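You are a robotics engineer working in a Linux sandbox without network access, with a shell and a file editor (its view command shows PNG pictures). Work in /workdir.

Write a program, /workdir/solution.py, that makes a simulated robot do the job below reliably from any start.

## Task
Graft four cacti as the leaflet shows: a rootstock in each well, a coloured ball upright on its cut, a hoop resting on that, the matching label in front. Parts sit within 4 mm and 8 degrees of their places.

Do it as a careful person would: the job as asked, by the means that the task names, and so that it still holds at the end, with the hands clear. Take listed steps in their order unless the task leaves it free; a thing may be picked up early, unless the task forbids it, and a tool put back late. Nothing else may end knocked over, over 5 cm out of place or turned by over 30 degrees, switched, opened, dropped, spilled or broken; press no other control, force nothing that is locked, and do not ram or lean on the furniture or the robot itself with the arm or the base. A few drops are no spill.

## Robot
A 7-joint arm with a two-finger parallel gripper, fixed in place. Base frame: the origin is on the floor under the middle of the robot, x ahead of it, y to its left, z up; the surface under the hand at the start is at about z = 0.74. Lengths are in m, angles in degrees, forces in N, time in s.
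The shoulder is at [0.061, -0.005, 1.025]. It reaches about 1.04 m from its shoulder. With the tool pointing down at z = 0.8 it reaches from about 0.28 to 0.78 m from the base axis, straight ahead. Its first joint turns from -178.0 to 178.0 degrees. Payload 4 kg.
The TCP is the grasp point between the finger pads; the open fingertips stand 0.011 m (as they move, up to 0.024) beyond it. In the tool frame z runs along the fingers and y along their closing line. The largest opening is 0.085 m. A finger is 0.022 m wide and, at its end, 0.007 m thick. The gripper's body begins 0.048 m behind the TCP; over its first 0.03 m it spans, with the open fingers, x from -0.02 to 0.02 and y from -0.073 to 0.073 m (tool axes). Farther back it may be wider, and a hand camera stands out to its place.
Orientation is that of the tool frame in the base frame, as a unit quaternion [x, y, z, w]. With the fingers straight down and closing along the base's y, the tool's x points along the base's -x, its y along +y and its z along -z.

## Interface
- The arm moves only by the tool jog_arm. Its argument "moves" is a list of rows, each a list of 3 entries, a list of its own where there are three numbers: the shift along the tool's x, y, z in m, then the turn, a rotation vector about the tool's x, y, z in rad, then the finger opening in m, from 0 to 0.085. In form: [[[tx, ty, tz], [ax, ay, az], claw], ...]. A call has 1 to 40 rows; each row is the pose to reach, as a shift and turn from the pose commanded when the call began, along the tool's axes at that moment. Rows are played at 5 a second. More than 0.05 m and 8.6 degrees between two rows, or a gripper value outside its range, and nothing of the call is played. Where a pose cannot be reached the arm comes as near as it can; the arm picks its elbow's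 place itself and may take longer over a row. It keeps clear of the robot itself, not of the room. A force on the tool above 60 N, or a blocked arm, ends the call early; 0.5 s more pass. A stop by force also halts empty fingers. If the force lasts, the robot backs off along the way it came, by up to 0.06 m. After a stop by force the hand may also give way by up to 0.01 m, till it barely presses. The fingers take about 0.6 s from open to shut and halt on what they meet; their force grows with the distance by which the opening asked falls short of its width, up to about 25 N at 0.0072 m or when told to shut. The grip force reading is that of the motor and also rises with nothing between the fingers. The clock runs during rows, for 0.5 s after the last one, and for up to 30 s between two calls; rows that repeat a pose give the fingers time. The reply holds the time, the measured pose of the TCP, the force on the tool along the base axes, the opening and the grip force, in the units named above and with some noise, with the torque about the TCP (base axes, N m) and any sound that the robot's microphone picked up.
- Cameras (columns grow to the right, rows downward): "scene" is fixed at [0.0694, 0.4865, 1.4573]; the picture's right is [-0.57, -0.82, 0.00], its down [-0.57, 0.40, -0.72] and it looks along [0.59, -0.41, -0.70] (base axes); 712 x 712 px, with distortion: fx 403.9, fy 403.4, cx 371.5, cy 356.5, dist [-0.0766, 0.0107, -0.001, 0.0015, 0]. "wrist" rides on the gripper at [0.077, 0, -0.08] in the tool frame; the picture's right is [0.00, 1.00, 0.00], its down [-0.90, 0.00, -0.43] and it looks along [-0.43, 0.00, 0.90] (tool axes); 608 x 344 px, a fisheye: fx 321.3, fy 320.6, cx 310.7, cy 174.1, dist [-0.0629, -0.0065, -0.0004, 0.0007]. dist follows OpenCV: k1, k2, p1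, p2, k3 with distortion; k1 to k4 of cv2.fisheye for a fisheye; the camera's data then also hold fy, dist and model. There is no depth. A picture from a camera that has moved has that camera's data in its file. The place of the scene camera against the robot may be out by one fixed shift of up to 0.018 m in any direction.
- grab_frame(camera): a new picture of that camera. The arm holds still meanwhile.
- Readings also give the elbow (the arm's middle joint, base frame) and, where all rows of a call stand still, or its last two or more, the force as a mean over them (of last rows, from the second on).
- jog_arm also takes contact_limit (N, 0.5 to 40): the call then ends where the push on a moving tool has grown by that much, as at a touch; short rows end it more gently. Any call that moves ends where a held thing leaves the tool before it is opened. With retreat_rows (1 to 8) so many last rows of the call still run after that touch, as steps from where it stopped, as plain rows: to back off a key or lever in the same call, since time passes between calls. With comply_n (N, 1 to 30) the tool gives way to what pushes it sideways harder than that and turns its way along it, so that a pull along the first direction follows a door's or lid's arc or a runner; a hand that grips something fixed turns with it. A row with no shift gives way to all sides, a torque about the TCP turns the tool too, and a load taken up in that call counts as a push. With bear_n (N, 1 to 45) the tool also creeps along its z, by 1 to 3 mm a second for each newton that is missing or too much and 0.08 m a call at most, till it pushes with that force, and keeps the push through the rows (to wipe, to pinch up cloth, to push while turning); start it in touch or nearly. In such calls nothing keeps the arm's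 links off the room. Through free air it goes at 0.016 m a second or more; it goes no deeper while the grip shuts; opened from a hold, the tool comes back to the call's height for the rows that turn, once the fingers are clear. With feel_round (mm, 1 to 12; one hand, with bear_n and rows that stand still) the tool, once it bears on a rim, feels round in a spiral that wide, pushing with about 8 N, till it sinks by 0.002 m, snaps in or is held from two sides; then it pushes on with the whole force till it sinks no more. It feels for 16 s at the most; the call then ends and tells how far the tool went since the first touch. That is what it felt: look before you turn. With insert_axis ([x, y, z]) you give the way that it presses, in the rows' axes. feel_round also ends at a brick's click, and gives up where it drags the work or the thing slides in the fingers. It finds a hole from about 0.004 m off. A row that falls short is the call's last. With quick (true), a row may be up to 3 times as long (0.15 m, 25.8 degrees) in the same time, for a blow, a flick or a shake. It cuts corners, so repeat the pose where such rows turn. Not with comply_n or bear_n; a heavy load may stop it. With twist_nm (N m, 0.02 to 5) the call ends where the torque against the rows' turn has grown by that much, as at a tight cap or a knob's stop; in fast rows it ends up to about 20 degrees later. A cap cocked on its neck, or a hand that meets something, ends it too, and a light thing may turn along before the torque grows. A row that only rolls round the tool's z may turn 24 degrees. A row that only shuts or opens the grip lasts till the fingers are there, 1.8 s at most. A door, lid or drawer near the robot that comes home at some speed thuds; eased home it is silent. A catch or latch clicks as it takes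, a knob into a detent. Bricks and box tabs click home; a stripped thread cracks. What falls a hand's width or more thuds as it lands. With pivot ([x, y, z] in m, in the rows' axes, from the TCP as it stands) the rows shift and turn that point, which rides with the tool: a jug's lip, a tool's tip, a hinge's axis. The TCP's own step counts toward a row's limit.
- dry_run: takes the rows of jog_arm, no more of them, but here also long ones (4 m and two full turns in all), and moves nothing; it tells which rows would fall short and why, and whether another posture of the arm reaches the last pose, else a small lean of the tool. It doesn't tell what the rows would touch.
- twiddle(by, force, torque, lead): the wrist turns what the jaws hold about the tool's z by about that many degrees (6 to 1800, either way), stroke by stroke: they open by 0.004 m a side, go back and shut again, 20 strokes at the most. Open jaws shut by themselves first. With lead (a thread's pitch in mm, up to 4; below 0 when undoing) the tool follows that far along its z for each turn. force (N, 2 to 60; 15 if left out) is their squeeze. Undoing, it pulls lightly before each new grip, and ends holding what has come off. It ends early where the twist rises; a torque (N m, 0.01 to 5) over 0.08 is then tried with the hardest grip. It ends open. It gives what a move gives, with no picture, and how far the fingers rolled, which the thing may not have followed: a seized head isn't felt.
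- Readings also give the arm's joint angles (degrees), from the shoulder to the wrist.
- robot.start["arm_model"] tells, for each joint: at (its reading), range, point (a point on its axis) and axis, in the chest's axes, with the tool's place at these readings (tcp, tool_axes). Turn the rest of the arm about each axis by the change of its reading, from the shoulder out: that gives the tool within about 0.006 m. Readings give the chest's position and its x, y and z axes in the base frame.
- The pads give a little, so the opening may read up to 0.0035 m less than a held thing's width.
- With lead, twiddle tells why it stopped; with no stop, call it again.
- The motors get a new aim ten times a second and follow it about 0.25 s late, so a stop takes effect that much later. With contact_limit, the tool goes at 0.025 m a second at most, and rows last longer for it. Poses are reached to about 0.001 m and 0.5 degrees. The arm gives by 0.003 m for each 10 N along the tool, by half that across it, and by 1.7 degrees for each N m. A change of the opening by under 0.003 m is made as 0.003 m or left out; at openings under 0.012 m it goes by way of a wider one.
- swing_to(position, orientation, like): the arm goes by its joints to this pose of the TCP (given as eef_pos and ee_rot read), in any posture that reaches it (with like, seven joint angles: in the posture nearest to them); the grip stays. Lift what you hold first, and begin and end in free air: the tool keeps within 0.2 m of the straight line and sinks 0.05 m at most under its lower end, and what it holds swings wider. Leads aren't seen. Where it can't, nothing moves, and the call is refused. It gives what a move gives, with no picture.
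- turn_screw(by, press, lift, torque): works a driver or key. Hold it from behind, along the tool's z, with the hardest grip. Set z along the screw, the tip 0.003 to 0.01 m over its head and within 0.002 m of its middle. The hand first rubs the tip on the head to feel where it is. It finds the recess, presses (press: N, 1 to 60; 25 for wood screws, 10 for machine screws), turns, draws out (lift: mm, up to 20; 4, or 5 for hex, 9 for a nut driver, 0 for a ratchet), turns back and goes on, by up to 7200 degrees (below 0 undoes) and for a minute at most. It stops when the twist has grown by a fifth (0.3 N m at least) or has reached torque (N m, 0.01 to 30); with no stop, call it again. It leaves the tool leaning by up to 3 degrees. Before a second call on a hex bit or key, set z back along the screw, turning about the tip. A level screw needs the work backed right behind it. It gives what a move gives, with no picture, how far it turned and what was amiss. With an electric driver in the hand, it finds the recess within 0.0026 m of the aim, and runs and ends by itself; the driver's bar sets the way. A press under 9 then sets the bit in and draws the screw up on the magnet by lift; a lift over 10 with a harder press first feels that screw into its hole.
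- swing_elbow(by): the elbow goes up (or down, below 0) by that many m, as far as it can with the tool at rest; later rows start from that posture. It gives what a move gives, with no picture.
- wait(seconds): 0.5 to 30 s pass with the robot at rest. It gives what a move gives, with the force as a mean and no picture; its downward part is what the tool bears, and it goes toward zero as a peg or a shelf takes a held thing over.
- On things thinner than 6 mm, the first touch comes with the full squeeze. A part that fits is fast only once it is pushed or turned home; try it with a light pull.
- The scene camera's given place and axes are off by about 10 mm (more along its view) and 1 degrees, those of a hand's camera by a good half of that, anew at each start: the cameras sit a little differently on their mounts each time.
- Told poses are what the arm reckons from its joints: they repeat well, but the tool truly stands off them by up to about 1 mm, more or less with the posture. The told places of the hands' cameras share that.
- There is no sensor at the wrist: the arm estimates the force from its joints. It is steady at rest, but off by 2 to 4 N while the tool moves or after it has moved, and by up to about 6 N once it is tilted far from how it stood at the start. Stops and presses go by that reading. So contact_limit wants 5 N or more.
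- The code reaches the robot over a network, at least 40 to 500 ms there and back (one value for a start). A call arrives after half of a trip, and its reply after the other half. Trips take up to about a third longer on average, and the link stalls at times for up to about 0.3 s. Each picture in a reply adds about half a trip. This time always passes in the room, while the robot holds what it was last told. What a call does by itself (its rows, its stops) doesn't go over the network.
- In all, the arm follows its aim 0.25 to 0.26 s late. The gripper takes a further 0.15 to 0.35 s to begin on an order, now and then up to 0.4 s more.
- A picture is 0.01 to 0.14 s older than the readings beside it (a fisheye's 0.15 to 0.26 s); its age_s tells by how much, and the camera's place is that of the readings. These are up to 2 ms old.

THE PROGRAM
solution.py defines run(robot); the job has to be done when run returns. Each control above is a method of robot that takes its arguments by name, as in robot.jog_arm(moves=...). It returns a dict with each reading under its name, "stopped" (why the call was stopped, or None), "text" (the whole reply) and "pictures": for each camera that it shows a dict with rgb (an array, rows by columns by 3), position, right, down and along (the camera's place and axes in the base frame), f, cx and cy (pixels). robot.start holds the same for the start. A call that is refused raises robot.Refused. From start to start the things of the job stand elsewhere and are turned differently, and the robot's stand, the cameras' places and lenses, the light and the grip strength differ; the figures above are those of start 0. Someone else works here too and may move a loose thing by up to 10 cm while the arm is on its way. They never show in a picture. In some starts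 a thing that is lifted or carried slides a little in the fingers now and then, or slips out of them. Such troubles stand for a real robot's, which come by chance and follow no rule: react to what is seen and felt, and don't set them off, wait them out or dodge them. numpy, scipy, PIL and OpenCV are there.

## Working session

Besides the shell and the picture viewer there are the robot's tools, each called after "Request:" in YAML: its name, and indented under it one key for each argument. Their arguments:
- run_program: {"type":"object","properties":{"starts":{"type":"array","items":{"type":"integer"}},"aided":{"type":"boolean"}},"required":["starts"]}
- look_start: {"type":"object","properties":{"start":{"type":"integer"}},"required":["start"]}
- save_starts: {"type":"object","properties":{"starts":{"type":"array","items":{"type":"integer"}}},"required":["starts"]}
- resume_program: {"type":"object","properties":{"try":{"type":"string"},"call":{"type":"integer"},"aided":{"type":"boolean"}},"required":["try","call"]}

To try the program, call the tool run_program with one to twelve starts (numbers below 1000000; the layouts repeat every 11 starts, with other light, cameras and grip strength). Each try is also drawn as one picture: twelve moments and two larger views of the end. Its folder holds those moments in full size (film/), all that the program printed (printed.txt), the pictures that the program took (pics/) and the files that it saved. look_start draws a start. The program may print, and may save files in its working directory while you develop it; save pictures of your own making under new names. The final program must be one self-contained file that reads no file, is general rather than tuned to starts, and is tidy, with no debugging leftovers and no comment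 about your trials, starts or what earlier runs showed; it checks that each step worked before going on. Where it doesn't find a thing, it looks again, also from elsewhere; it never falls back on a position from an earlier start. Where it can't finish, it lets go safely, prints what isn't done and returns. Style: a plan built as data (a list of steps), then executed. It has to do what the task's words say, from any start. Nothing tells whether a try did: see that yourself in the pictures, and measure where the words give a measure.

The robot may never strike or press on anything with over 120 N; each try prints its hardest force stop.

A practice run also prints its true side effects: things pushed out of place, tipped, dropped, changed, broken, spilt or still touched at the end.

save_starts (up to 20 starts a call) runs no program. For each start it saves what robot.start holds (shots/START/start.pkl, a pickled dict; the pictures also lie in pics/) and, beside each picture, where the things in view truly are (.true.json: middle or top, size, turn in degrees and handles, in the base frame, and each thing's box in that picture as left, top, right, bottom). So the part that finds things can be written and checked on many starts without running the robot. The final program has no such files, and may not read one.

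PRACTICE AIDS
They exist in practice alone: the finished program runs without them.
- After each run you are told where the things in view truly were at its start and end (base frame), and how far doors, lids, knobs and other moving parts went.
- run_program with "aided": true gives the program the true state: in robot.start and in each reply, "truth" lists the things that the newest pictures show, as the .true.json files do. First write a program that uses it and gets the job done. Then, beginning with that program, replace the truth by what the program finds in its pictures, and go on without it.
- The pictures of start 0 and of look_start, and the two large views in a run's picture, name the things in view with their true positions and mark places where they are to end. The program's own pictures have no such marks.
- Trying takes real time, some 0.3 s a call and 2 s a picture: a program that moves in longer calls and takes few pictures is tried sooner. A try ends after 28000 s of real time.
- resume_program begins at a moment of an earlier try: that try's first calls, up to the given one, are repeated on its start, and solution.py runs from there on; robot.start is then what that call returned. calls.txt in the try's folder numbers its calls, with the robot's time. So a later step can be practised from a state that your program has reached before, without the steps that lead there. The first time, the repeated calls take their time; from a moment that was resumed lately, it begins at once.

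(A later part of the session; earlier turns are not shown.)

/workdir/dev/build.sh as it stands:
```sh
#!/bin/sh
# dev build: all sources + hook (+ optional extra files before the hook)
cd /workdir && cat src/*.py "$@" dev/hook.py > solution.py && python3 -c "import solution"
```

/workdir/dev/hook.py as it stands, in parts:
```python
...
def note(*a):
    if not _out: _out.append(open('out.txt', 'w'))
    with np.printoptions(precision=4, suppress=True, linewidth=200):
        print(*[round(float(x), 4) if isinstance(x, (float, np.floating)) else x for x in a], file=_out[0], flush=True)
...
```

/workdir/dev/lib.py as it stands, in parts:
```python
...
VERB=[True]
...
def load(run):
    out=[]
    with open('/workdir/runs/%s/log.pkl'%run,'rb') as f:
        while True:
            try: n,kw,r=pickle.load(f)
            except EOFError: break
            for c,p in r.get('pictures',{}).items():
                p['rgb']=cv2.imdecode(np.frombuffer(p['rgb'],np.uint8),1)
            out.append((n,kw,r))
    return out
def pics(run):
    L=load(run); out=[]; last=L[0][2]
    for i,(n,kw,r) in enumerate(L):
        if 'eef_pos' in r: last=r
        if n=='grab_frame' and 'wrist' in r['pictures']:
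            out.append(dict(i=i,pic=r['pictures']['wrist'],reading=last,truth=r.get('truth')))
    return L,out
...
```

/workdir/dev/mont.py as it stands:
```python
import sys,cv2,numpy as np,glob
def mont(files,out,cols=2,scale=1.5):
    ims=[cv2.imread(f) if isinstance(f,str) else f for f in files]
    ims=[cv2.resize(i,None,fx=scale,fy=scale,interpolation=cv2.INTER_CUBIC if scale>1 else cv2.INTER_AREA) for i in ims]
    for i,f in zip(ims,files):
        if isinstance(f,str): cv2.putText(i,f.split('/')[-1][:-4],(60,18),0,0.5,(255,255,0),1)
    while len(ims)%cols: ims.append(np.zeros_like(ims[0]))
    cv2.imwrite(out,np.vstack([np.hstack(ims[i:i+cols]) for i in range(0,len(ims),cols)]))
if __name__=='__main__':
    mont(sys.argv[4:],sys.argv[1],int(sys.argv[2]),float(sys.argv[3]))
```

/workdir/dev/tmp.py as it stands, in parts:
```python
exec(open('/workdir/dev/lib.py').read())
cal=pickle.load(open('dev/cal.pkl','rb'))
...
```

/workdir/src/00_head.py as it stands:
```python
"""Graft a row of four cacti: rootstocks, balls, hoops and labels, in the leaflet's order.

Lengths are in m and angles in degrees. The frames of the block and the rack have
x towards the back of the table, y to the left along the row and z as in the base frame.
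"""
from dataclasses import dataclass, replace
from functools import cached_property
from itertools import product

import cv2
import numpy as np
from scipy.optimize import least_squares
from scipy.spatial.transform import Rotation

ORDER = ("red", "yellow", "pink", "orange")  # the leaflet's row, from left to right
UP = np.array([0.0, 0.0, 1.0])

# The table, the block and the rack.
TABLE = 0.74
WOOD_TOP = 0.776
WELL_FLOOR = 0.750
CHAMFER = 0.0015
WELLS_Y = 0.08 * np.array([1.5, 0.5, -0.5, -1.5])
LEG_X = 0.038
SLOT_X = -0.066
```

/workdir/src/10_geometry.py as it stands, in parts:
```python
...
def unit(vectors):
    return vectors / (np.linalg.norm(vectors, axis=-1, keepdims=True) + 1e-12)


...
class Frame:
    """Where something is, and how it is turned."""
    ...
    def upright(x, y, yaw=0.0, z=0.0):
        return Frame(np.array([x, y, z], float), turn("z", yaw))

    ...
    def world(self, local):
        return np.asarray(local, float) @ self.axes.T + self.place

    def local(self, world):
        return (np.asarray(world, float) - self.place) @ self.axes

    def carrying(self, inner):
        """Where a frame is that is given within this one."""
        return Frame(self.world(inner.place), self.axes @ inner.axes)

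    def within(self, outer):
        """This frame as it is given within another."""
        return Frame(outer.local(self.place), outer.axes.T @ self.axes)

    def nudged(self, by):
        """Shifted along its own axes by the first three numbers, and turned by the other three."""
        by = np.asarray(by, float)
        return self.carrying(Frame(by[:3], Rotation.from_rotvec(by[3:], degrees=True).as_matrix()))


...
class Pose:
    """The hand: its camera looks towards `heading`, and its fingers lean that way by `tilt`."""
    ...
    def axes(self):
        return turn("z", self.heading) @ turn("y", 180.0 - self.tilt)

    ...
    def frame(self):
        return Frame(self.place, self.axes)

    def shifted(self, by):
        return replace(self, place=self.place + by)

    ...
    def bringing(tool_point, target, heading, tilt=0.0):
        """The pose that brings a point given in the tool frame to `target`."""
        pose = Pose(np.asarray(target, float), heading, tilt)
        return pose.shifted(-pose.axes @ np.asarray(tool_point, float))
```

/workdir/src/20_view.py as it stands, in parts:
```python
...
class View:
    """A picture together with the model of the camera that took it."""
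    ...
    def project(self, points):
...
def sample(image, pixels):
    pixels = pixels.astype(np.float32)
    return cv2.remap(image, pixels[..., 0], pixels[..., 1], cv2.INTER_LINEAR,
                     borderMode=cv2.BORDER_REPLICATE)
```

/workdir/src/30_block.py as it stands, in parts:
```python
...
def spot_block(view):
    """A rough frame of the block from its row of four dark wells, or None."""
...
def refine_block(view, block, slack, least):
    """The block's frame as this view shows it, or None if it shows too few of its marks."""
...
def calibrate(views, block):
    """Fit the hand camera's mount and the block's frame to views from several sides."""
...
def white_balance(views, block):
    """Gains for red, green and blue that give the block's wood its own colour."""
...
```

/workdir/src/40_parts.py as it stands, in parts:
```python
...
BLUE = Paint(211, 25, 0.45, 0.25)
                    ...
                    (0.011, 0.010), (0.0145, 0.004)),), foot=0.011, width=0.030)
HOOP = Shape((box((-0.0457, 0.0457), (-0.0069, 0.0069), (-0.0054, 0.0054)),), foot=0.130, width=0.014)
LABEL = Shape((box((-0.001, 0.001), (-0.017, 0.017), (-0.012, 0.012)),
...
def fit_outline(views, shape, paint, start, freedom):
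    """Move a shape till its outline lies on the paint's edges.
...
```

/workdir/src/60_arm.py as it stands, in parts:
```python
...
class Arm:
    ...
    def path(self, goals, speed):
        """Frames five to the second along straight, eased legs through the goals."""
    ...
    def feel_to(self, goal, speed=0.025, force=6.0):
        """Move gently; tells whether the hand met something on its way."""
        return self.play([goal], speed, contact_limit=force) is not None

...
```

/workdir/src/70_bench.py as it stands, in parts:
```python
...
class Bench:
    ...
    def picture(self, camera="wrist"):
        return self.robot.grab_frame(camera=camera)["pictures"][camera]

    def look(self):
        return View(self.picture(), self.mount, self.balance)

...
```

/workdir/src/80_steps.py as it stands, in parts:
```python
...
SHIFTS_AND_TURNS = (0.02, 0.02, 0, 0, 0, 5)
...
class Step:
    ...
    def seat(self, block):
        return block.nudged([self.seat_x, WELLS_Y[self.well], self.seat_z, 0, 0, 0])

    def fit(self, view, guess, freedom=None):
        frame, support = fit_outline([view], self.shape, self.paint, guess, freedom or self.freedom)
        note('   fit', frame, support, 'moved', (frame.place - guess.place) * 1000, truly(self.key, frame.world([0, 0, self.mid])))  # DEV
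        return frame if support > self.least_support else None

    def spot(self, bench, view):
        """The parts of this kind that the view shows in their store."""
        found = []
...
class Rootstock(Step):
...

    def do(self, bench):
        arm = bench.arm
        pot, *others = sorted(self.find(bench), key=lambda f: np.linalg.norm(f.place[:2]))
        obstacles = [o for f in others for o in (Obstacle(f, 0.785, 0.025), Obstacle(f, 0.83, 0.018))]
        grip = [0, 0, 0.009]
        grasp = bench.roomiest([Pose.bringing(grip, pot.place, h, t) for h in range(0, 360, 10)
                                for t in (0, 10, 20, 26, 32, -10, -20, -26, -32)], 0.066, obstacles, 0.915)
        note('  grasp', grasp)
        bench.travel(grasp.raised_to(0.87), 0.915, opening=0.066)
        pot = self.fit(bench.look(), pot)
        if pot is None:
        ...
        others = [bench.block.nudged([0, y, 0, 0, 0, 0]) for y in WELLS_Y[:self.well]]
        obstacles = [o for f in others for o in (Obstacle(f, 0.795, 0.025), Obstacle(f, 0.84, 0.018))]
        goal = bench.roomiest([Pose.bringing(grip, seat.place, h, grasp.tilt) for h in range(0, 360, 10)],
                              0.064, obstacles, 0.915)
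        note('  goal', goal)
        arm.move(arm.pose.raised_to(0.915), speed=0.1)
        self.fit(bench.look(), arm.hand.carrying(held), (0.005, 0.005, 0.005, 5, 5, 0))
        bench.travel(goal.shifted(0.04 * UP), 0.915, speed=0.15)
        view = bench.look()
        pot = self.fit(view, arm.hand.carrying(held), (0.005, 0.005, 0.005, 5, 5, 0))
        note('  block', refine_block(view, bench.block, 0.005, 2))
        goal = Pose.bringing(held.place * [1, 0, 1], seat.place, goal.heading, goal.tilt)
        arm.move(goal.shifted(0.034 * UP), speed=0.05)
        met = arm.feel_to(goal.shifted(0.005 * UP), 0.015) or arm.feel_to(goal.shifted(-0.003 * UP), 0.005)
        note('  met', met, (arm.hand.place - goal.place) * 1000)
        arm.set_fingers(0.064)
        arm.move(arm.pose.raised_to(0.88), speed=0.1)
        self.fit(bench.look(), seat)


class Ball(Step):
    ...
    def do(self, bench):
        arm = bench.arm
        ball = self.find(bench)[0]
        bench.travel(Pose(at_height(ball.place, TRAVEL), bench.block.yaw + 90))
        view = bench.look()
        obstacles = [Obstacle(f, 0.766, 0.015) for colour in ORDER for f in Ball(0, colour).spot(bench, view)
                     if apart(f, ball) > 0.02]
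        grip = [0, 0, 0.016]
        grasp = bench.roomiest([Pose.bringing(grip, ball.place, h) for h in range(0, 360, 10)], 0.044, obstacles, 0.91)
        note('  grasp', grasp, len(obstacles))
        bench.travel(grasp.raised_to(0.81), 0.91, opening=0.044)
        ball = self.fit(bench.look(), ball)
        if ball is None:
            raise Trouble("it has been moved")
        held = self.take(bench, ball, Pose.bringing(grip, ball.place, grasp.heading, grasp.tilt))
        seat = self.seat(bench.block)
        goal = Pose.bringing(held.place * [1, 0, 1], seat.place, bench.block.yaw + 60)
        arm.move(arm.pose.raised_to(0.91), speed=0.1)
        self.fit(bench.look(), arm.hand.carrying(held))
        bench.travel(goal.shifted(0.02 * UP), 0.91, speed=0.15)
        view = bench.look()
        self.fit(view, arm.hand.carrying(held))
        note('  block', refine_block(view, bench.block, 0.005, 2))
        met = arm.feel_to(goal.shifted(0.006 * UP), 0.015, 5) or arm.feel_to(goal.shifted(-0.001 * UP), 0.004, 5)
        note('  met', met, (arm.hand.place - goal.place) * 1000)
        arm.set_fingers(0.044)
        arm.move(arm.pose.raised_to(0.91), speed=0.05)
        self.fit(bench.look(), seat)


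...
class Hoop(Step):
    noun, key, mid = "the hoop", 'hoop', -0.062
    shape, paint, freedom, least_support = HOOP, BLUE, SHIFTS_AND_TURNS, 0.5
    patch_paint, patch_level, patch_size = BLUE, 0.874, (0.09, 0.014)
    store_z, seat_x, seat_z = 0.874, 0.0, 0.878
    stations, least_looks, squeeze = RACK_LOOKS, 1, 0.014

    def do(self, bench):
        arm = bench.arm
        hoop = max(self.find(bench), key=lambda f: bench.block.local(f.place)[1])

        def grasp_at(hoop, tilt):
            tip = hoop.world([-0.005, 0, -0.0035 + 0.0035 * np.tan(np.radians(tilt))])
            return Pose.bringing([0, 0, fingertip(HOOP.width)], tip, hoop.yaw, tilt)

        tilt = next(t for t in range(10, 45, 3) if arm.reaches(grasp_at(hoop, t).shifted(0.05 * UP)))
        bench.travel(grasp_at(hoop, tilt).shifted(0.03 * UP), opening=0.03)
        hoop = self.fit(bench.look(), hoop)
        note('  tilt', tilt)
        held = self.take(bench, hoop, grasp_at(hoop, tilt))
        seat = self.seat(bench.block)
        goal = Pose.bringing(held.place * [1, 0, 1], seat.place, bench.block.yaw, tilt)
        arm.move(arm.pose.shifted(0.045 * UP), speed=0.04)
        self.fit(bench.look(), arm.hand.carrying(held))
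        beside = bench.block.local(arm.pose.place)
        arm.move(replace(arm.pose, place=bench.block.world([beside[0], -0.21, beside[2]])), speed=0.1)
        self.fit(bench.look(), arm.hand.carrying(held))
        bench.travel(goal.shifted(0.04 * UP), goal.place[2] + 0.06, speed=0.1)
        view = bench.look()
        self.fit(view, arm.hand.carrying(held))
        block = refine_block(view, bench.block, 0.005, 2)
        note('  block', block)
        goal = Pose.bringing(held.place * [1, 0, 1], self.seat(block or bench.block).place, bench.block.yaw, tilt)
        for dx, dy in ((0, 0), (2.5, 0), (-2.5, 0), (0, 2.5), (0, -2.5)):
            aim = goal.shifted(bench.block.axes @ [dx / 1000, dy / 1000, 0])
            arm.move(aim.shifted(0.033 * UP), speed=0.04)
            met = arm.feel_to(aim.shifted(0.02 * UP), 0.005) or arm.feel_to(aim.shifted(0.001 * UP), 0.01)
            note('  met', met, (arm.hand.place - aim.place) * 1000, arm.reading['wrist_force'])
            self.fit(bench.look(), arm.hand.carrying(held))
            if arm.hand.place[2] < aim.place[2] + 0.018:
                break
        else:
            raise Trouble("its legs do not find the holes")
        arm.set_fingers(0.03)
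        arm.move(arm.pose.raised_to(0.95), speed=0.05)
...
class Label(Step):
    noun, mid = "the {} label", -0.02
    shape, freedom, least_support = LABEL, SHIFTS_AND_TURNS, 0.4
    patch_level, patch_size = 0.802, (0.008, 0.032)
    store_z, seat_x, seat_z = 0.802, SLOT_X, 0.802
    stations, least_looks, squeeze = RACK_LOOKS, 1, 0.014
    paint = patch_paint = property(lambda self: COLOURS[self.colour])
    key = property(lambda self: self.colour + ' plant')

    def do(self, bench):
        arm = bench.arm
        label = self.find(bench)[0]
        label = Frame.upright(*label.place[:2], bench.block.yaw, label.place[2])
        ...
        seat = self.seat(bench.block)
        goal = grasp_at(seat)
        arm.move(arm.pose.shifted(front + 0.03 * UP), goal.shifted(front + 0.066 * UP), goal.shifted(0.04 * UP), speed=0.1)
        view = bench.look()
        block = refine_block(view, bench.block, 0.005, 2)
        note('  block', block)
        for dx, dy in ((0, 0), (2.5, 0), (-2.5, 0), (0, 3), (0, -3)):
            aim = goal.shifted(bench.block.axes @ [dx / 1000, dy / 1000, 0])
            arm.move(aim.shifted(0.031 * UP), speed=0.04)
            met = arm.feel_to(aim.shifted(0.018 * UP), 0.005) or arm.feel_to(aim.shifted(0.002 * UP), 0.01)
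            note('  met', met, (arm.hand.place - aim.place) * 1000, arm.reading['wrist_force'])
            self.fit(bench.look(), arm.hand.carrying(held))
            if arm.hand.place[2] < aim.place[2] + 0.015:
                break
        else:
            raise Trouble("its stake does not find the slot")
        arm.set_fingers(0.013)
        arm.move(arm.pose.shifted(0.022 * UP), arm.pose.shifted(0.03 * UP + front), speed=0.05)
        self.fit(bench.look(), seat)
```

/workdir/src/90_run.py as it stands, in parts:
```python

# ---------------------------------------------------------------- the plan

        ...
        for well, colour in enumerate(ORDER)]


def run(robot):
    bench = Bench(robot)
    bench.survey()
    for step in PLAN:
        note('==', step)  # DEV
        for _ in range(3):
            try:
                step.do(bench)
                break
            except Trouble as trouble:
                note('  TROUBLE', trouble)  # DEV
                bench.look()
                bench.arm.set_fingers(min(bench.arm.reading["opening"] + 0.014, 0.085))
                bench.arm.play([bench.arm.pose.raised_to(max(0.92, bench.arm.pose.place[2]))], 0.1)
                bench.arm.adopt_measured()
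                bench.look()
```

```bash
cd /workdir && mkdir -p bak && cp -r src bak/src1 && grep width runs/009_start0/out.txt | tr '\n' ' '; cat > dev/crop.py <<'E'
import sys,cv2,numpy as np
sys.path.insert(0,'/workdir/dev')
from mont import mont
# crop.py x0 y0 x1 y1 cols scale run:pic,pic ...
x0,y0,x1,y1,cols=map(int,sys.argv[1:6]); ims=[]
for a in sys.argv[7:]:
    r,ps=a.split(':')
    for p in ps.split(','):
        i=cv2.imread('/workdir/runs/%s/pics/%03d_wrist.png'%(r,int(p)))[y0:y1,x0:x1]
        i=np.clip(i*min(2,235/np.percentile(i,99.5)),0,255).astype(np.uint8)
        i=cv2.resize(i,None,fx=float(sys.argv[6]),fy=float(sys.argv[6]),interpolation=cv2.INTER_CUBIC if float(sys.argv[6])>1 else cv2.INTER_AREA)
        cv2.putText(i,p,(4,14),0,0.5,(255,255,0),1); ims.append(i)
mont(ims,'/workdir/v/m1.png',cols,1)
E
python3 dev/crop.py 250 0 370 344 7 2.2 009_start0:219,221,223,225,227,230,243
```

```text
  width 0.0497 18.8   width 0.0491 19.5   width 0.0497 18.9   width 0.0497 19.2   width 0.03 11.6   width 0.0296 12.2   width 0.03 11.8   width 0.03 11.9   width 0.016 24.5   width 0.016 24.7   width 0.016 25.3   width 0.016 25.0   width 0.0023 19.4   width 0.0023 19.1   width 0.0023 19.5   width 0.0023 19.2 [ WARN:0@0.008] global loadsave.cpp:275 findDecoder imread_('/workdir/runs/009_start0/pics/219_wrist.png'): can't open/read file: check file path/integrity
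Traceback (most recent call last):
  File "/workdir/dev/crop.py", line 9, in <module>
    i=cv2.imread('/workdir/runs/%s/pics/%03d_wrist.png'%(r,int(p)))[y0:y1,x0:x1]
      ~~~~~~~~~~~~~~~~~~~~~~~~~~~~~~~~~~~~~~~~~~~~~~~~~~~~~~~~~~~~~^^^^^^^^^^^^^
TypeError: 'NoneType' object is not subscriptable
```

View /workdir/v/m1.png

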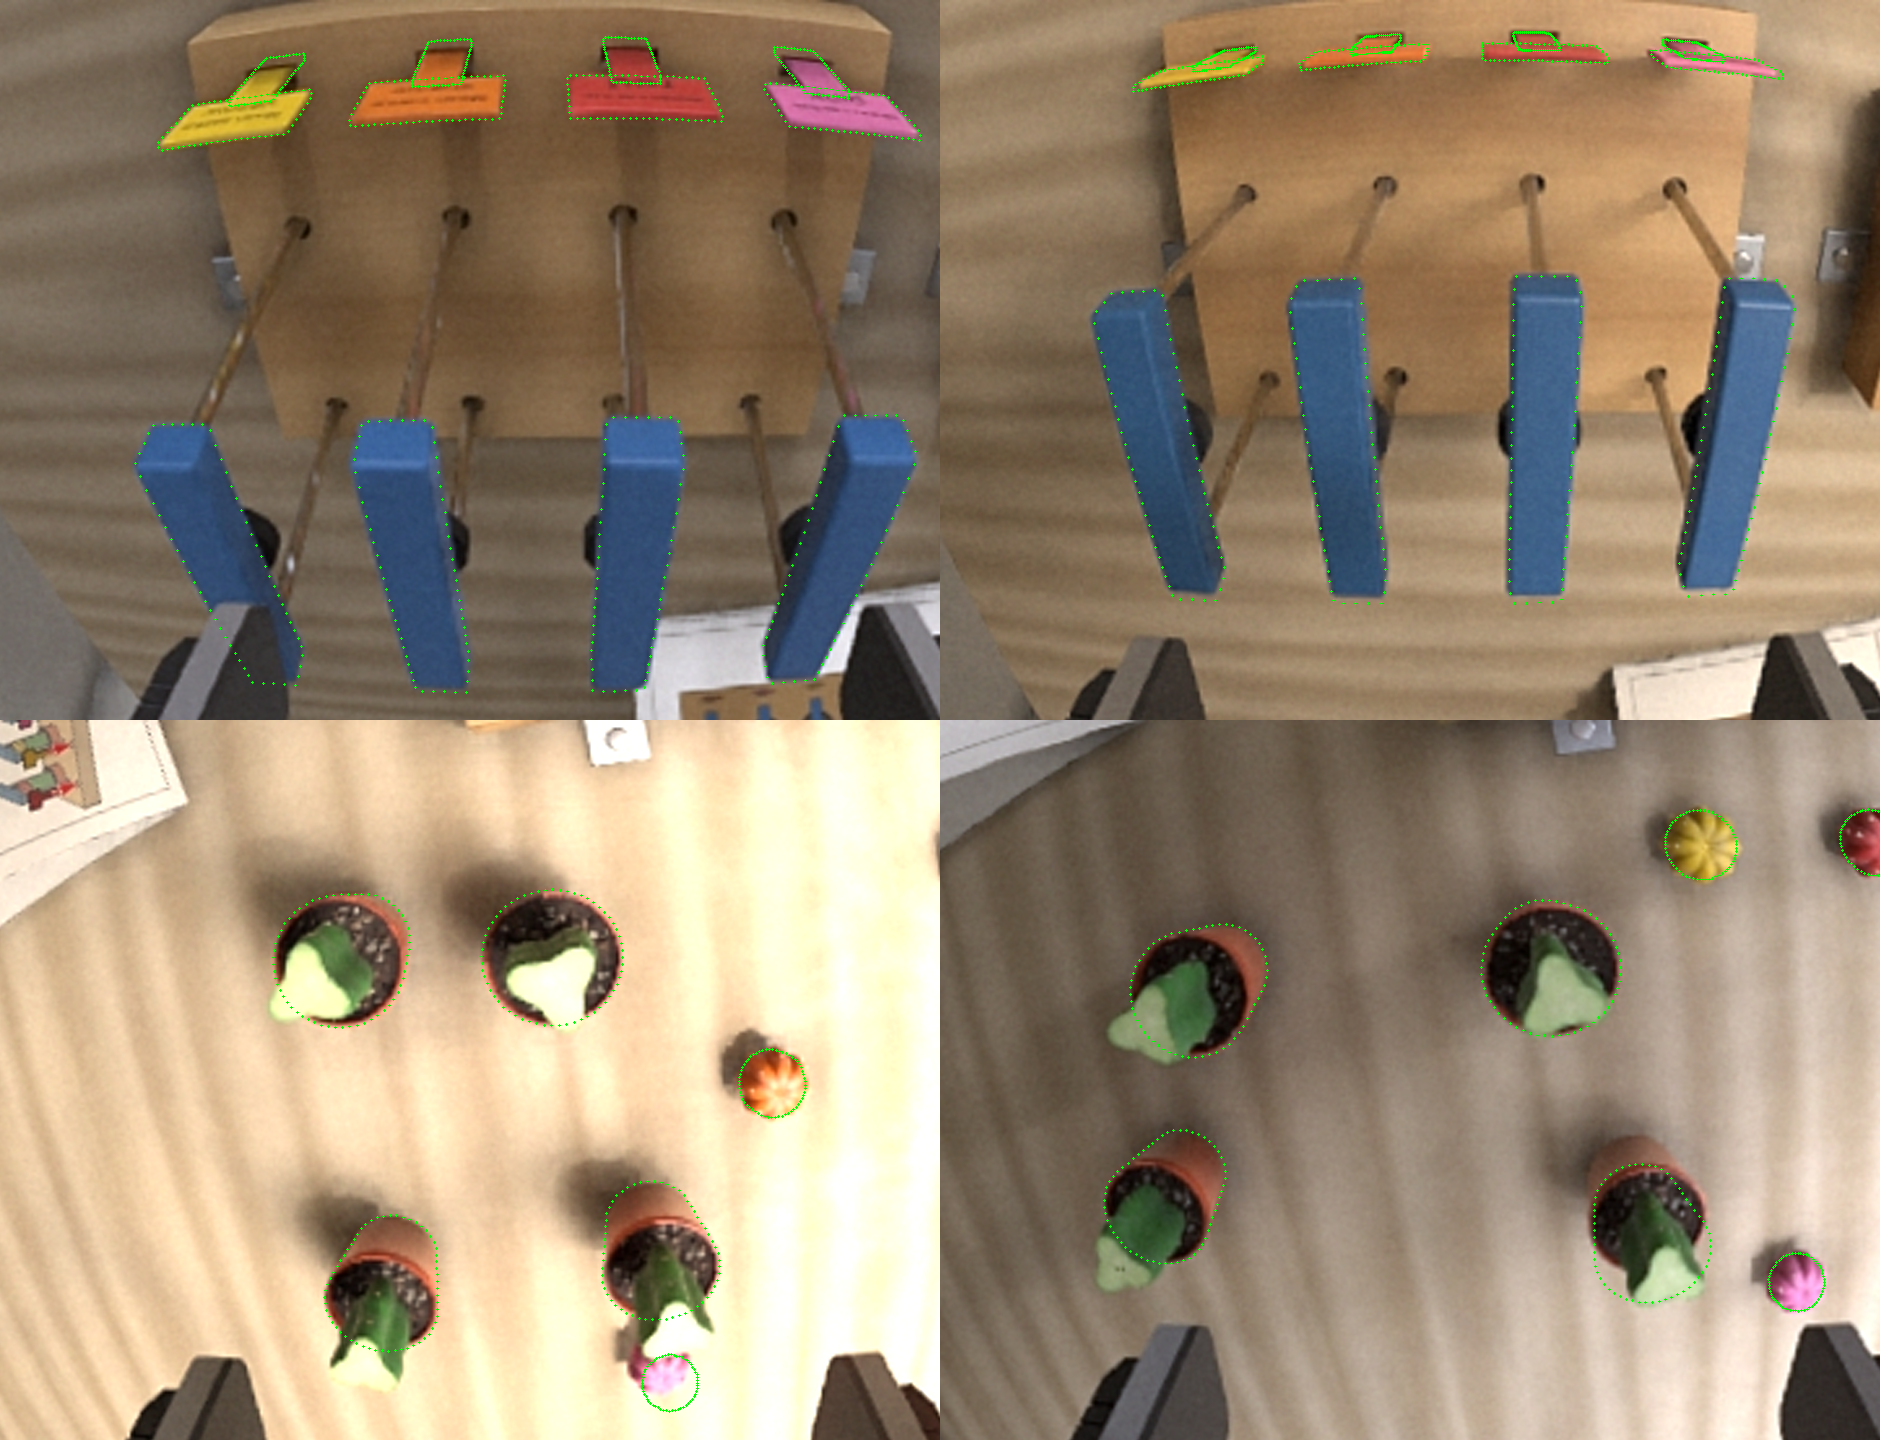

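```bash
cd /workdir && ls runs/009_start0/pics/*.png | wc -l; cat > dev/crop.py <<'E'
import sys,cv2,numpy as np,pickle,os
sys.path.insert(0,'/workdir/dev')
from mont import mont
# crop.py x0 y0 x1 y1 cols scale run:pic,pic ...   (pic = call number as in out.txt)
if os.path.exists('/workdir/v/m1.png'): os.remove('/workdir/v/m1.png')
x0,y0,x1,y1,cols=map(int,sys.argv[1:6]); ims=[]
for a in sys.argv[7:]:
    r,ps=a.split(':'); L=[]
    with open('/workdir/runs/%s/log.pkl'%r,'rb') as f:
        try:
            while True: L.append(pickle.load(f))
        except EOFError: pass
    for p in ps.split(','):
        i=cv2.imdecode(np.frombuffer(list(L[int(p)][2]['pictures'].values())[-1]['rgb'],np.uint8),1)[y0:y1,x0:x1,::-1]
        i=np.clip(i*min(2,235/np.percentile(i,99.5)),0,255).astype(np.uint8)
        i=cv2.resize(i,None,fx=float(sys.argv[6]),fy=float(sys.argv[6]),interpolation=cv2.INTER_CUBIC if float(sys.argv[6])>1 else cv2.INTER_AREA)
        cv2.putText(i,p,(4,14),0,0.5,(255,255,0),1); ims.append(i)
mont(ims,'/workdir/v/m1.png',cols,1)
E
python3 dev/crop.py 250 0 370 344 7 2.0 009_start0:219,221,223,225,227,230,243
```

```text
156
```

View /workdir/v/m1.png

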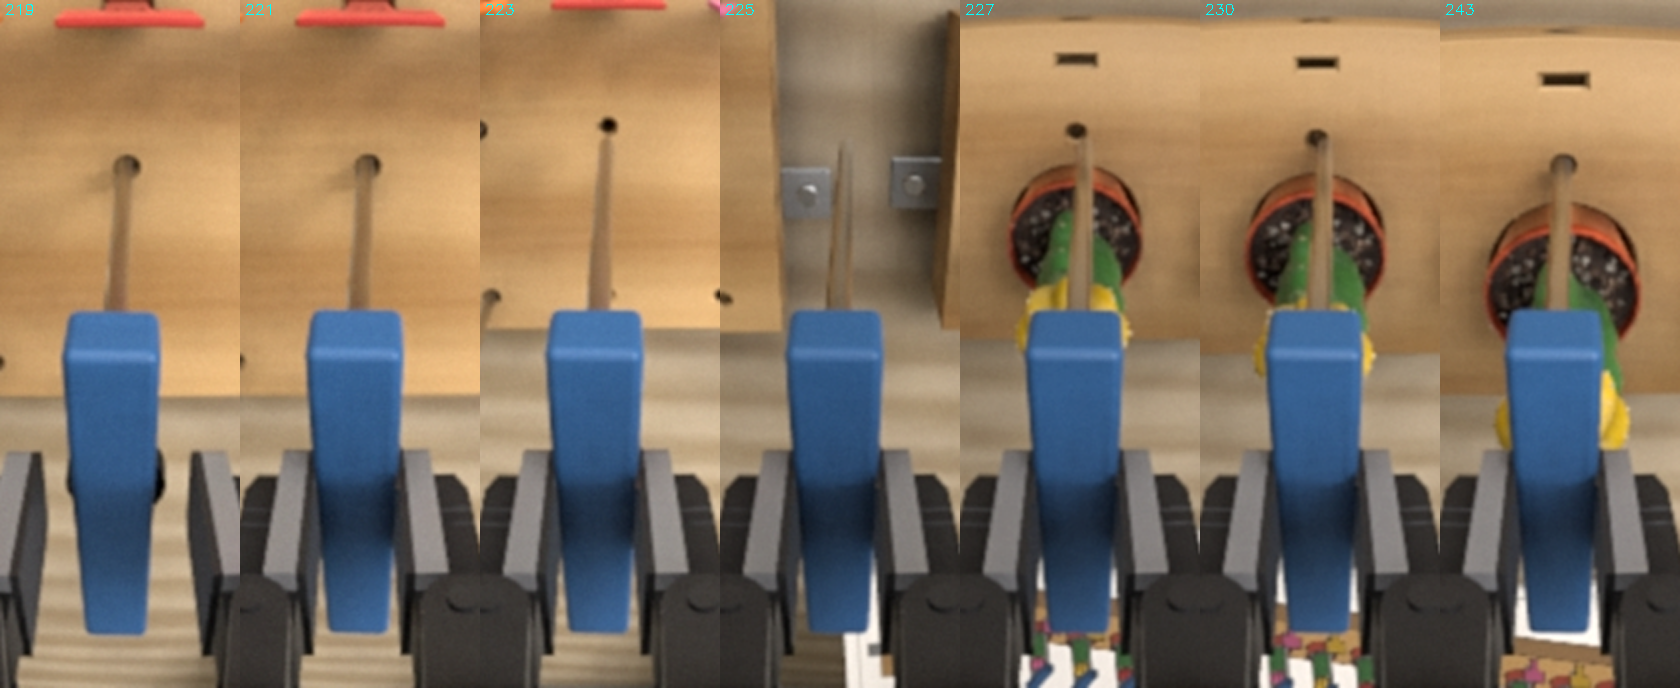

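```bash
cd /workdir && ls runs/009_start0 runs/009_start0/film | tr '\n' ' '; cat >> src/40_parts.py <<'E'


def plumb_hoop(view, hoop):
    """The hoop, rolled about its bar till its front leg lies on the leg's two edges."""
    length = min(HOOP.foot, hoop.place[2] - WOOD_TOP) - 0.006
    edges = np.array([[[-LEG_X, side, -z] for z in np.linspace(0.014, length, 50)]
                      for side in (-LEG_RADIUS, LEG_RADIUS)])
    across = unit(np.diff(view.project(hoop.world(edges[:, 25])), axis=0)[0])
    light = cv2.GaussianBlur(np.log(view.rgb + 20), (0, 0), 0.7)

    def contrast(frame):
        pixels = view.project(frame.world(edges))
        step = sample(light, pixels + 0.7 * across) - sample(light, pixels - 0.7 * across)
        return np.sqrt(np.linalg.norm(cv2.blur(step, (5, 1)), axis=-1)).mean(1).prod()

    return max((hoop.nudged([0, aside, 0, roll, 0, 0]) for roll in np.arange(-7, 7.01, 0.2)
                for aside in (-0.0005, 0, 0.0005)), key=contrast)
E
sed -i 's/^LEG_X = 0.038/LEG_X = 0.038\nLEG_RADIUS = 0.002/' src/00_head.py
cat >> dev/lib.py <<'E'
def recal(P):
    v0=VERB[0]; VERB[0]=False
    V=[View(p['pic']) for p in P[:7]]
    b=spot_block(V[0]); b=refine_block(V[0],b,0.015,6); m,b=calibrate(V,b); VERB[0]=v0
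    return m,b,white_balance(V,b)
def hand(p): return Frame(np.array(p['reading']['eef_pos']),Rotation.from_quat(p['reading']['ee_rot']).as_matrix())
def nearest(p,key,at):
    T=[t for t in p['truth'] if key in t['name']]
    return min(T,key=lambda t:np.linalg.norm((np.array(t['centre'])-at)[:2])) if T else None
E
cat > dev/tmp.py <<'E'
exec(open('/workdir/dev/lib.py').read())
L,P=pics('009_start0'); m,b,g=recal(P); D={p['i']:p for p in P}
for k in (193,195,197,199,201,203,217,219,221,223,225,227,230,243,260,293):
    p=D[k]; v=View(p['pic'],m,g); t=nearest(p,'hoop',hand(p).place); c=np.array(t['centre'])
    f,s=fit_outline([v],HOOP,BLUE,Frame.upright(*c[:2],b.yaw,c[2]+.062),SHIFTS_AND_TURNS)
    f3,s=fit_outline([v],HOOP,BLUE,f,(.02,.02,.02,0,0,5))
    f=plumb_hoop(v,f)
    print(k,'roll %.1f'%np.degrees(f.within(b).axes[2,1]),t['tilt'],'err',((f.world([0,0,-.062])-c)@b.axes*1e3).round(1),'zfree',((f3.place-f.place)@b.axes*1e3).round(1),'tip',(b.local(f.world([-.038,0,-.13]))*1e3).round(1))
E
python3 dev/tmp.py
```

```text
runs/009_start0: calls.txt film film.png log.pkl moves.txt out.txt pics printed.txt solution.py  runs/009_start0/film: 00_0s.png 01_23s.png 02_66s.png 03_94s.png 04_123s.png 05_159s.png 06_223s.png 07_279s.png 08_347s.png 09_431s.png 10_602s.png 11_680s.png 193 roll 1.8 2 err [-0.6  0.6  0. ] zfree [ 2.1  0.5 -3.5] tip [ -33.  -259.5  744.1]
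195 roll 1.4 2 err [-0.9  0.3  0. ] zfree [ 1.4 -0.  -1.9] tip [ -33.3 -260.2  744. ]
197 roll 1.2 2 err [-0.9  0.7  0. ] zfree [ 1.8  0.  -2.4] tip [ -33.4 -260.2  744. ]
199 roll 1.0 2 err [-1.1  0.9  0. ] zfree [ 1.6  0.  -2.2] tip [ -33.5 -260.3  789. ]
201 roll 0.4 1 err [-1.5  0.2  0. ] zfree [ 1.5 -0.5 -1.9] tip [ -33.9 -207.8  788. ]
203 roll 1.2 1 err [-2.   0.6  0. ] zfree [ 2.8 -0.5 -3.9] tip [-39.  123.4 788. ]
217 roll 1.8 2 err [-1.1  0.6  0. ] zfree [ 2.   0.5 -3.4] tip [ -33.1 -309.6  744.1]
219 roll 1.4 2 err [-1.3  0.8  0. ] zfree [ 1.5 -0.  -2. ] tip [ -33.4 -309.9  744. ]
221 roll 1.2 2 err [-1.3  1.2  0. ] zfree [ 1.8 -0.  -2.5] tip [ -33.4 -309.8  744. ]
223 roll 1.0 1 err [-0.9  0.8  0. ] zfree [ 2.  -0.  -2.8] tip [ -33.  -310.5  790. ]
225 roll 1.4 1 err [-1.8  1.4  0. ] zfree [ 1.8 -0.5 -2.4] tip [ -34.2 -205.7  789. ]
227 roll 1.4 1 err [-1.2  1.2  0. ] zfree [ 2.  -0.5 -2.8] tip [-37.2  44.5 787. ]
230 roll 1.2 1 err [-1.6  1.6  0. ] zfree [ 2.3 -0.5 -3.2] tip [-37.4  43.8 776. ]
243 roll 1.6 1 err [-2.2  1.3  0. ] zfree [ 2.4 -0.  -3.2] tip [-38.5  41.7 750.1]
260 roll 1.2 1 err [-1.1  1.4  0. ] zfree [ 2.3 -0.5 -3.2] tip [-37.9 -36.9 788. ]
293 roll 1.8 1 err [-1.7  1.5  0. ] zfree [-3.9  0.   5.4] tip [ -38.4 -116.   788.1]
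```

```bash
cd /workdir && python3 - <<'E'
s=open('src/40_parts.py').read()
s=s.replace("(-0.0054, 0.0054)),), foot=0.130, width=0.014","(-0.007, 0.004)),), foot=0.130, width=0.016")
open('src/40_parts.py','w').write(s)
s=open('src/80_steps.py').read()
s=s.replace("0.874, 0.0, 0.878","0.874, 0.0, 0.880").replace("0.802, SLOT_X, 0.802","0.802, SLOT_X, 0.808")
s=s.replace('''        hoop = self.fit(bench.look(), hoop)
        note('  tilt', tilt)
''','''        view = bench.look()
        hoop = plumb_hoop(view, self.fit(view, hoop))
        note('  tilt', tilt, hoop)
        hoop = Frame.upright(*hoop.world([0, 0, -0.114])[:2], hoop.yaw, self.store_z)
''')
s=s.replace('''        self.fit(view, arm.hand.carrying(held))
        block = refine_block(view, bench.block, 0.005, 2)
        note('  block', block)
        goal = Pose.bringing(held.place * [1, 0, 1], self.seat(block or bench.block).place, bench.block.yaw, tilt)
''','''        hoop = plumb_hoop(view, self.fit(view, arm.hand.carrying(held)))
        block = refine_block(view, bench.block, 0.005, 2)
        note('  block', block, hoop)
        foot = [0, 0, -HOOP.foot]
        goal = Pose.bringing(arm.hand.local(hoop.world(foot)), self.seat(block or bench.block).world(foot), bench.block.yaw, tilt)
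''')
s=s.replace("aim.shifted(0.033 * UP)","aim.shifted(0.030 * UP)").replace("arm.feel_to(aim.shifted(0.001 * UP), 0.01)","arm.feel_to(aim.shifted(0.004 * UP), 0.015) or arm.feel_to(aim.shifted(-0.004 * UP), 0.004, 5)")
s=s.replace("aim.shifted(0.031 * UP)","aim.shifted(0.024 * UP)").replace("aim.shifted(0.018 * UP), 0.005) or arm.feel_to(aim.shifted(0.002","aim.shifted(0.012 * UP), 0.005) or arm.feel_to(aim.shifted(0.001").replace("aim.place[2] + 0.015","aim.place[2] + 0.010")
s=s.replace('''    def do(self, bench):
        arm = bench.arm
        label =''','''    def fit(self, view, guess, freedom=None):
        frame = Step.fit(self, view, guess, freedom)
        return frame if abs(guess.local(view.place)[0]) > 0.02 else guess

    def do(self, bench):
        arm = bench.arm
        label =''')
open('src/80_steps.py','w').write(s)
s=open('src/90_run.py').read()
s=s.replace("except Trouble as trouble:","except (Trouble, AttributeError) as trouble:")
open('src/90_run.py','w').write(s)
E
dev/build.sh
```

```text
(no output)
```

Request:
run_program:
  starts: [1,2,3,4,5,6]
  aided: true

```text
start 1: the program ran to its end; ended at 717 s after 405 calls; force stops 0; side effects: none; picture: runs/010_start1/film.png
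truly, at the start (base frame, m): potted rootstock middle [0.683, -0.02, 0.785], turned 15.0 degrees; red cactus ball middle [0.474, 0.1, 0.753], turned -82.0 degrees; grafting hoop middle [0.577, -0.455, 0.812], turned -1.0 degrees; red plant label middle [0.486, -0.501, 0.782], turned -91.0 degrees; potted rootstock middle [0.582, 0.05, 0.785], turned -82.0 degrees; yellow cactus ball middle [0.414, -0.012, 0.753], turned -102.0 degrees; grafting hoop middle [0.576, -0.504, 0.812], turned -1.0 degrees; potted rootstock middle [0.772, 0.04, 0.785], turned -104.0 degrees; pink cactus ball middle [0.56, 0.2, 0.753], turned 105.0 degrees; grafting hoop middle [0.575, -0.554, 0.812], turned -1.0 degrees; pink plant label middle [0.487, -0.451, 0.782], turned -91.0 degrees; potted rootstock middle [0.69, 0.11, 0.785], turned -77.0 degrees; orange cactus ball middle [0.587, 0.127, 0.753], turned -53.0 degrees; grafting hoop middle [0.574, -0.604, 0.812], turned -1.0 degrees; orange plant label middle [0.485, -0.551, 0.782], turned -91.0 degrees
truly, at the end (base frame, m): potted rootstock middle [0.58, -0.151, 0.795], turned 15.0 degrees; red cactus ball middle [0.58, -0.072, 0.853], turned -63.0 degrees; grafting hoop middle [0.58, -0.072, 0.818], turned -1.0 degrees; red plant label middle [0.514, -0.072, 0.788], turned -91.0 degrees; potted rootstock middle [0.58, -0.071, 0.795], turned -101.0 degrees; yellow cactus ball middle [0.579, -0.152, 0.853], turned -84.0 degrees; grafting hoop middle [0.579, -0.153, 0.818], turned -1.0 degrees; yellow plant label middle [0.421, -0.599, 0.741], turned -91.0 degrees; potted rootstock middle [0.576, -0.311, 0.795], turned -134.0 degrees; pink cactus ball middle [0.577, -0.233, 0.853], turned 125.0 degrees; grafting hoop middle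 [0.577, -0.233, 0.818], turned -1.0 degrees; pink plant label middle [0.422, -0.461, 0.741], turned -76.0 degrees; potted rootstock middle [0.578, -0.231, 0.795], turned -107.0 degrees; orange cactus ball middle [0.575, -0.313, 0.853], turned -34.0 degrees; grafting hoop middle [0.575, -0.312, 0.818], turned -1.0 degrees; orange plant label middle [0.509, -0.311, 0.788], turned -91.0 degrees

start 2: the program ran to its end; ended at 723 s after 479 calls; force stops 0; side effects: none; picture: runs/010_start2/film.png
truly, at the start (base frame, m): potted rootstock middle [0.632, -0.327, 0.785], turned 116.0 degrees; red cactus ball middle [0.574, -0.196, 0.753], turned 39.0 degrees; grafting hoop middle [0.198, -0.622, 0.812], turned -54.0 degrees; red plant label middle [0.107, -0.577, 0.782], turned -144.0 degrees; potted rootstock middle [0.705, -0.297, 0.785], turned -130.0 degrees; yellow cactus ball middle [0.392, -0.263, 0.753], turned -132.0 degrees; grafting hoop middle [0.158, -0.652, 0.812], turned -54.0 degrees; yellow plant label middle [0.025, -0.636, 0.782], turned -144.0 degrees; potted rootstock middle [0.718, -0.447, 0.785], turned -142.0 degrees; pink cactus ball middle [0.664, -0.202, 0.753], turned -143.0 degrees; grafting hoop middle [0.117, -0.681, 0.812], turned -54.0 degrees; pink plant label middle [0.147, -0.548, 0.782], turned -144.0 degrees; potted rootstock middle [0.773, -0.361, 0.785], turned 113.0 degrees; orange cactus ball middle [0.523, -0.262, 0.753], turned -146.0 degrees; grafting hoop middle [0.076, -0.71, 0.812], turned -54.0 degrees; orange plant label middle [0.066, -0.606, 0.782], turned -144.0 degrees
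truly, at the end (base frame, m): potted rootstock middle [0.505, -0.395, 0.795], turned 127.0 degrees; red cactus ball middle [0.504, -0.395, 0.853], turned 55.0 degrees; grafting hoop middle [0.506, -0.395, 0.818], turned -54.0 degrees; red plant label middle [0.467, -0.342, 0.788], turned -144.0 degrees; potted rootstock middle [0.705, -0.297, 0.785], turned -130.0 degrees; yellow cactus ball middle [0.439, -0.442, 0.763], turned -121.0 degrees; grafting hoop middle [0.262, -0.587, 0.779], turned -44.0 degrees; yellow plant label middle [0.402, -0.388, 0.788], turned -144.0 degrees; potted rootstock middle [0.718, -0.447, 0.785], turned -142.0 degrees; pink cactus ball middle [0.376, -0.489, 0.763], turned -124.0 degrees; grafting hoop middle [0.439, -0.443, 0.812], turned -54.0 degrees; pink plant label middle [0.337, -0.436, 0.788], turned -144.0 degrees; potted rootstock middle [0.773, -0.361, 0.785], turned 113.0 degrees; orange cactus ball middle [0.523, -0.262, 0.753], turned -146.0 degrees; grafting hoop middle [0.225, -0.632, 0.778], turned -54.0 degrees; orange plant label middle [0.272, -0.482, 0.788], turned -144.0 degrees

start 3: the program ran to its end; ended at 658 s after 347 calls; force stops 0; side effects: none; picture: runs/010_start3/film.png
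truly, at the start (base frame, m): potted rootstock middle [0.659, 0.135, 0.785], turned 145.0 degrees; red cactus ball middle [0.509, 0.131, 0.753], turned -168.0 degrees; grafting hoop middle [0.539, -0.38, 0.812], turned -10.0 degrees; red plant label middle [0.442, -0.411, 0.782], turned -100.0 degrees; potted rootstock middle [0.656, 0.247, 0.785], turned -100.0 degrees; yellow cactus ball middle [0.585, 0.113, 0.753], turned -108.0 degrees; grafting hoop middle [0.53, -0.429, 0.812], turned -10.0 degrees; yellow plant label middle [0.424, -0.51, 0.782], turned -100.0 degrees; potted rootstock middle [0.788, 0.091, 0.785], turned -134.0 degrees; pink cactus ball middle [0.594, 0.328, 0.753], turned 55.0 degrees; grafting hoop middle [0.521, -0.479, 0.812], turned -10.0 degrees; pink plant label middle [0.451, -0.362, 0.782], turned -100.0 degrees; potted rootstock middle [0.85, 0.169, 0.785], turned -97.0 degrees; orange cactus ball middle [0.443, 0.119, 0.753], turned -70.0 degrees; grafting hoop middle [0.512, -0.528, 0.812], turned -10.0 degrees; orange plant label middle [0.433, -0.461, 0.782], turned -100.0 degrees
truly, at the end (base frame, m): grafting hoop middle [0.602, -0.003, 0.818], turned -10.0 degrees; potted rootstock middle [0.587, -0.08, 0.795], turned -130.0 degrees; yellow cactus ball middle [0.587, -0.083, 0.853], turned -178.0 degrees; grafting hoop middle [0.587, -0.082, 0.818], turned -10.0 degrees; yellow plant label middle [0.522, -0.071, 0.788], turned -100.0 degrees; potted rootstock middle [0.573, -0.162, 0.795], turned -124.0 degrees; pink cactus ball middle [0.572, -0.162, 0.853], turned -15.0 degrees; grafting hoop middle [0.573, -0.161, 0.818], turned -10.0 degrees; pink plant label middle [0.507, -0.149, 0.788], turned -100.0 degrees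; potted rootstock middle [0.558, -0.241, 0.795], turned -98.0 degrees; orange cactus ball middle [0.559, -0.241, 0.853], turned -50.0 degrees; grafting hoop middle [0.558, -0.241, 0.818], turned -10.0 degrees; orange plant label middle [0.494, -0.228, 0.788], turned -100.0 degrees; leaflet middle [0.861, -0.243, 0.873], turned -93.0 degrees

start 4: the program ran to its end; ended at 643 s after 347 calls; force stops 0; side effects: none; picture: runs/010_start4/film.png
truly, at the start (base frame, m): potted rootstock middle [0.602, 0.267, 0.785], turned -17.0 degrees; red cactus ball middle [0.488, 0.351, 0.753], turned -81.0 degrees; grafting hoop middle [0.645, -0.247, 0.812], turned 7.0 degrees; red plant label middle [0.562, -0.306, 0.782], turned -83.0 degrees; potted rootstock middle [0.559, 0.405, 0.785], turned -79.0 degrees; yellow cactus ball middle [0.497, 0.241, 0.753], turned -69.0 degrees; grafting hoop middle [0.652, -0.296, 0.812], turned 7.0 degrees; yellow plant label middle [0.575, -0.405, 0.782], turned -83.0 degrees; potted rootstock middle [0.706, 0.209, 0.785], turned -94.0 degrees; pink cactus ball middle [0.424, 0.46, 0.753], turned -10.0 degrees; grafting hoop middle [0.658, -0.346, 0.812], turned 7.0 degrees; pink plant label middle [0.556, -0.256, 0.782], turned -83.0 degrees; potted rootstock middle [0.684, 0.314, 0.785], turned -99.0 degrees; orange cactus ball middle [0.406, 0.204, 0.753], turned -101.0 degrees; grafting hoop middle [0.664, -0.396, 0.812], turned 7.0 degrees; orange plant label middle [0.569, -0.356, 0.782], turned -83.0 degrees
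truly, at the end (base frame, m): potted rootstock middle [0.591, 0.133, 0.795], turned -7.0 degrees; red cactus ball middle [0.591, 0.131, 0.853], turned -64.0 degrees; grafting hoop middle [0.592, 0.13, 0.818], turned 7.0 degrees; potted rootstock middle [0.602, 0.053, 0.795], turned -108.0 degrees; yellow cactus ball middle [0.601, 0.052, 0.853], turned -51.0 degrees; grafting hoop middle [0.602, 0.051, 0.818], turned 7.0 degrees; yellow plant label middle [0.537, 0.043, 0.788], turned -82.0 degrees; potted rootstock middle [0.612, -0.026, 0.795], turned -114.0 degrees; pink cactus ball middle [0.612, -0.028, 0.853], turned 8.0 degrees; grafting hoop middle [0.612, -0.028, 0.818], turned 7.0 degrees; pink plant label middle [0.546, -0.035, 0.788], turned -83.0 degrees; potted rootstock middle [0.623, -0.107, 0.795], turned -139.0 degrees; orange cactus ball middle [0.622, -0.107, 0.853], turned -83.0 degrees; grafting hoop middle [0.622, -0.108, 0.818], turned 7.0 degrees; orange plant label middle [0.557, -0.115, 0.788], turned -82.0 degrees

start 5: the program ran to its end; ended at 776 s after 365 calls; force stops 0; side effects: none; picture: runs/010_start5/film.png
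truly, at the start (base frame, m): potted rootstock middle [0.613, 0.084, 0.785], turned -21.0 degrees; red cactus ball middle [0.419, 0.072, 0.753], turned -95.0 degrees; grafting hoop middle [0.577, -0.434, 0.812], turned 0.0 degrees; red plant label middle [0.487, -0.482, 0.782], turned -90.0 degrees; potted rootstock middle [0.591, 0.221, 0.785], turned -91.0 degrees; yellow cactus ball middle [0.386, -0.022, 0.753], turned 22.0 degrees; grafting hoop middle [0.577, -0.484, 0.812], turned 0.0 degrees; potted rootstock middle [0.69, 0.069, 0.785], turned -99.0 degrees; pink cactus ball middle [0.597, 0.297, 0.753], turned -86.0 degrees; grafting hoop middle [0.577, -0.534, 0.812], turned 0.0 degrees; pink plant label middle [0.487, -0.432, 0.782], turned -90.0 degrees; potted rootstock middle [0.712, 0.215, 0.785], turned -110.0 degrees; orange cactus ball middle [0.53, 0.158, 0.753], turned -102.0 degrees; grafting hoop middle [0.577, -0.584, 0.812], turned 0.0 degrees; orange plant label middle [0.487, -0.532, 0.782], turned -90.0 degrees
truly, at the end (base frame, m): potted rootstock middle [0.573, -0.05, 0.795], turned -81.0 degrees; red cactus ball middle [0.572, -0.053, 0.853], turned -75.0 degrees; grafting hoop middle [0.571, -0.052, 0.818], turned 0.0 degrees; red plant label middle [0.506, -0.052, 0.788], turned -90.0 degrees; potted rootstock middle [0.572, -0.131, 0.795], turned -121.0 degrees; yellow cactus ball middle [0.571, -0.132, 0.853], turned 42.0 degrees; grafting hoop middle [0.571, -0.133, 0.818], turned 0.0 degrees; yellow plant label middle [0.506, -0.132, 0.788], turned -90.0 degrees; potted rootstock middle [0.573, -0.212, 0.795], turned -130.0 degrees; pink cactus ball middle [0.571, -0.213, 0.853], turned -67.0 degrees; grafting hoop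 middle [0.572, -0.212, 0.818], turned 0.0 degrees; pink plant label middle [0.506, -0.212, 0.788], turned -90.0 degrees; potted rootstock middle [0.573, -0.291, 0.795], turned -160.0 degrees; orange cactus ball middle [0.571, -0.293, 0.853], turned -82.0 degrees; grafting hoop middle [0.571, -0.292, 0.818], turned 0.0 degrees; orange plant label middle [0.506, -0.292, 0.788], turned -90.0 degrees

start 6: the program ran to its end; ended at 627 s after 355 calls; force stops 0; side effects: none; picture: runs/010_start6/film.png
truly, at the start (base frame, m): potted rootstock middle [0.583, 0.108, 0.785], turned -93.0 degrees; red cactus ball middle [0.541, 0.222, 0.753], turned -78.0 degrees; grafting hoop middle [0.622, -0.405, 0.812], turned 4.0 degrees; red plant label middle [0.535, -0.459, 0.782], turned -86.0 degrees; potted rootstock middle [0.604, 0.194, 0.785], turned -166.0 degrees; yellow cactus ball middle [0.428, -0.015, 0.753], turned -88.0 degrees; grafting hoop middle [0.625, -0.455, 0.812], turned 4.0 degrees; yellow plant label middle [0.542, -0.558, 0.782], turned -86.0 degrees; potted rootstock middle [0.685, 0.055, 0.785], turned -70.0 degrees; pink cactus ball middle [0.439, 0.196, 0.753], turned -110.0 degrees; grafting hoop middle [0.628, -0.504, 0.812], turned 4.0 degrees; pink plant label middle [0.532, -0.409, 0.782], turned -86.0 degrees; potted rootstock middle [0.725, 0.249, 0.785], turned -61.0 degrees; orange cactus ball middle [0.455, 0.14, 0.753], turned -117.0 degrees; grafting hoop middle [0.631, -0.554, 0.812], turned 4.0 degrees; orange plant label middle [0.538, -0.509, 0.782], turned -86.0 degrees
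truly, at the end (base frame, m): potted rootstock middle [0.591, -0.022, 0.795], turned -103.0 degrees; red cactus ball middle [0.591, -0.025, 0.853], turned -64.0 degrees; grafting hoop middle [0.591, -0.025, 0.818], turned 4.0 degrees; red plant label middle [0.525, -0.029, 0.788], turned -86.0 degrees; potted rootstock middle [0.597, -0.102, 0.795], turned 164.0 degrees; yellow cactus ball middle [0.596, -0.105, 0.853], turned -74.0 degrees; grafting hoop middle [0.597, -0.104, 0.818], turned 4.0 degrees; yellow plant label middle [0.531, -0.108, 0.788], turned -86.0 degrees; potted rootstock middle [0.603, -0.182, 0.795], turned -105.0 degrees; pink cactus ball middle [0.601, -0.185, 0.853], turned -176.0 degrees; grafting hoop middle [0.601, -0.184, 0.818], turned 4.0 degrees; pink plant label middle [0.536, -0.188, 0.788], turned -86.0 degrees; potted rootstock middle [0.607, -0.263, 0.795], turned -101.0 degrees; orange cactus ball middle [0.606, -0.264, 0.853], turned -105.0 degrees; grafting hoop middle [0.607, -0.264, 0.818], turned 4.0 degrees; orange plant label middle [0.541, -0.268, 0.788], turned -86.0 degrees
```

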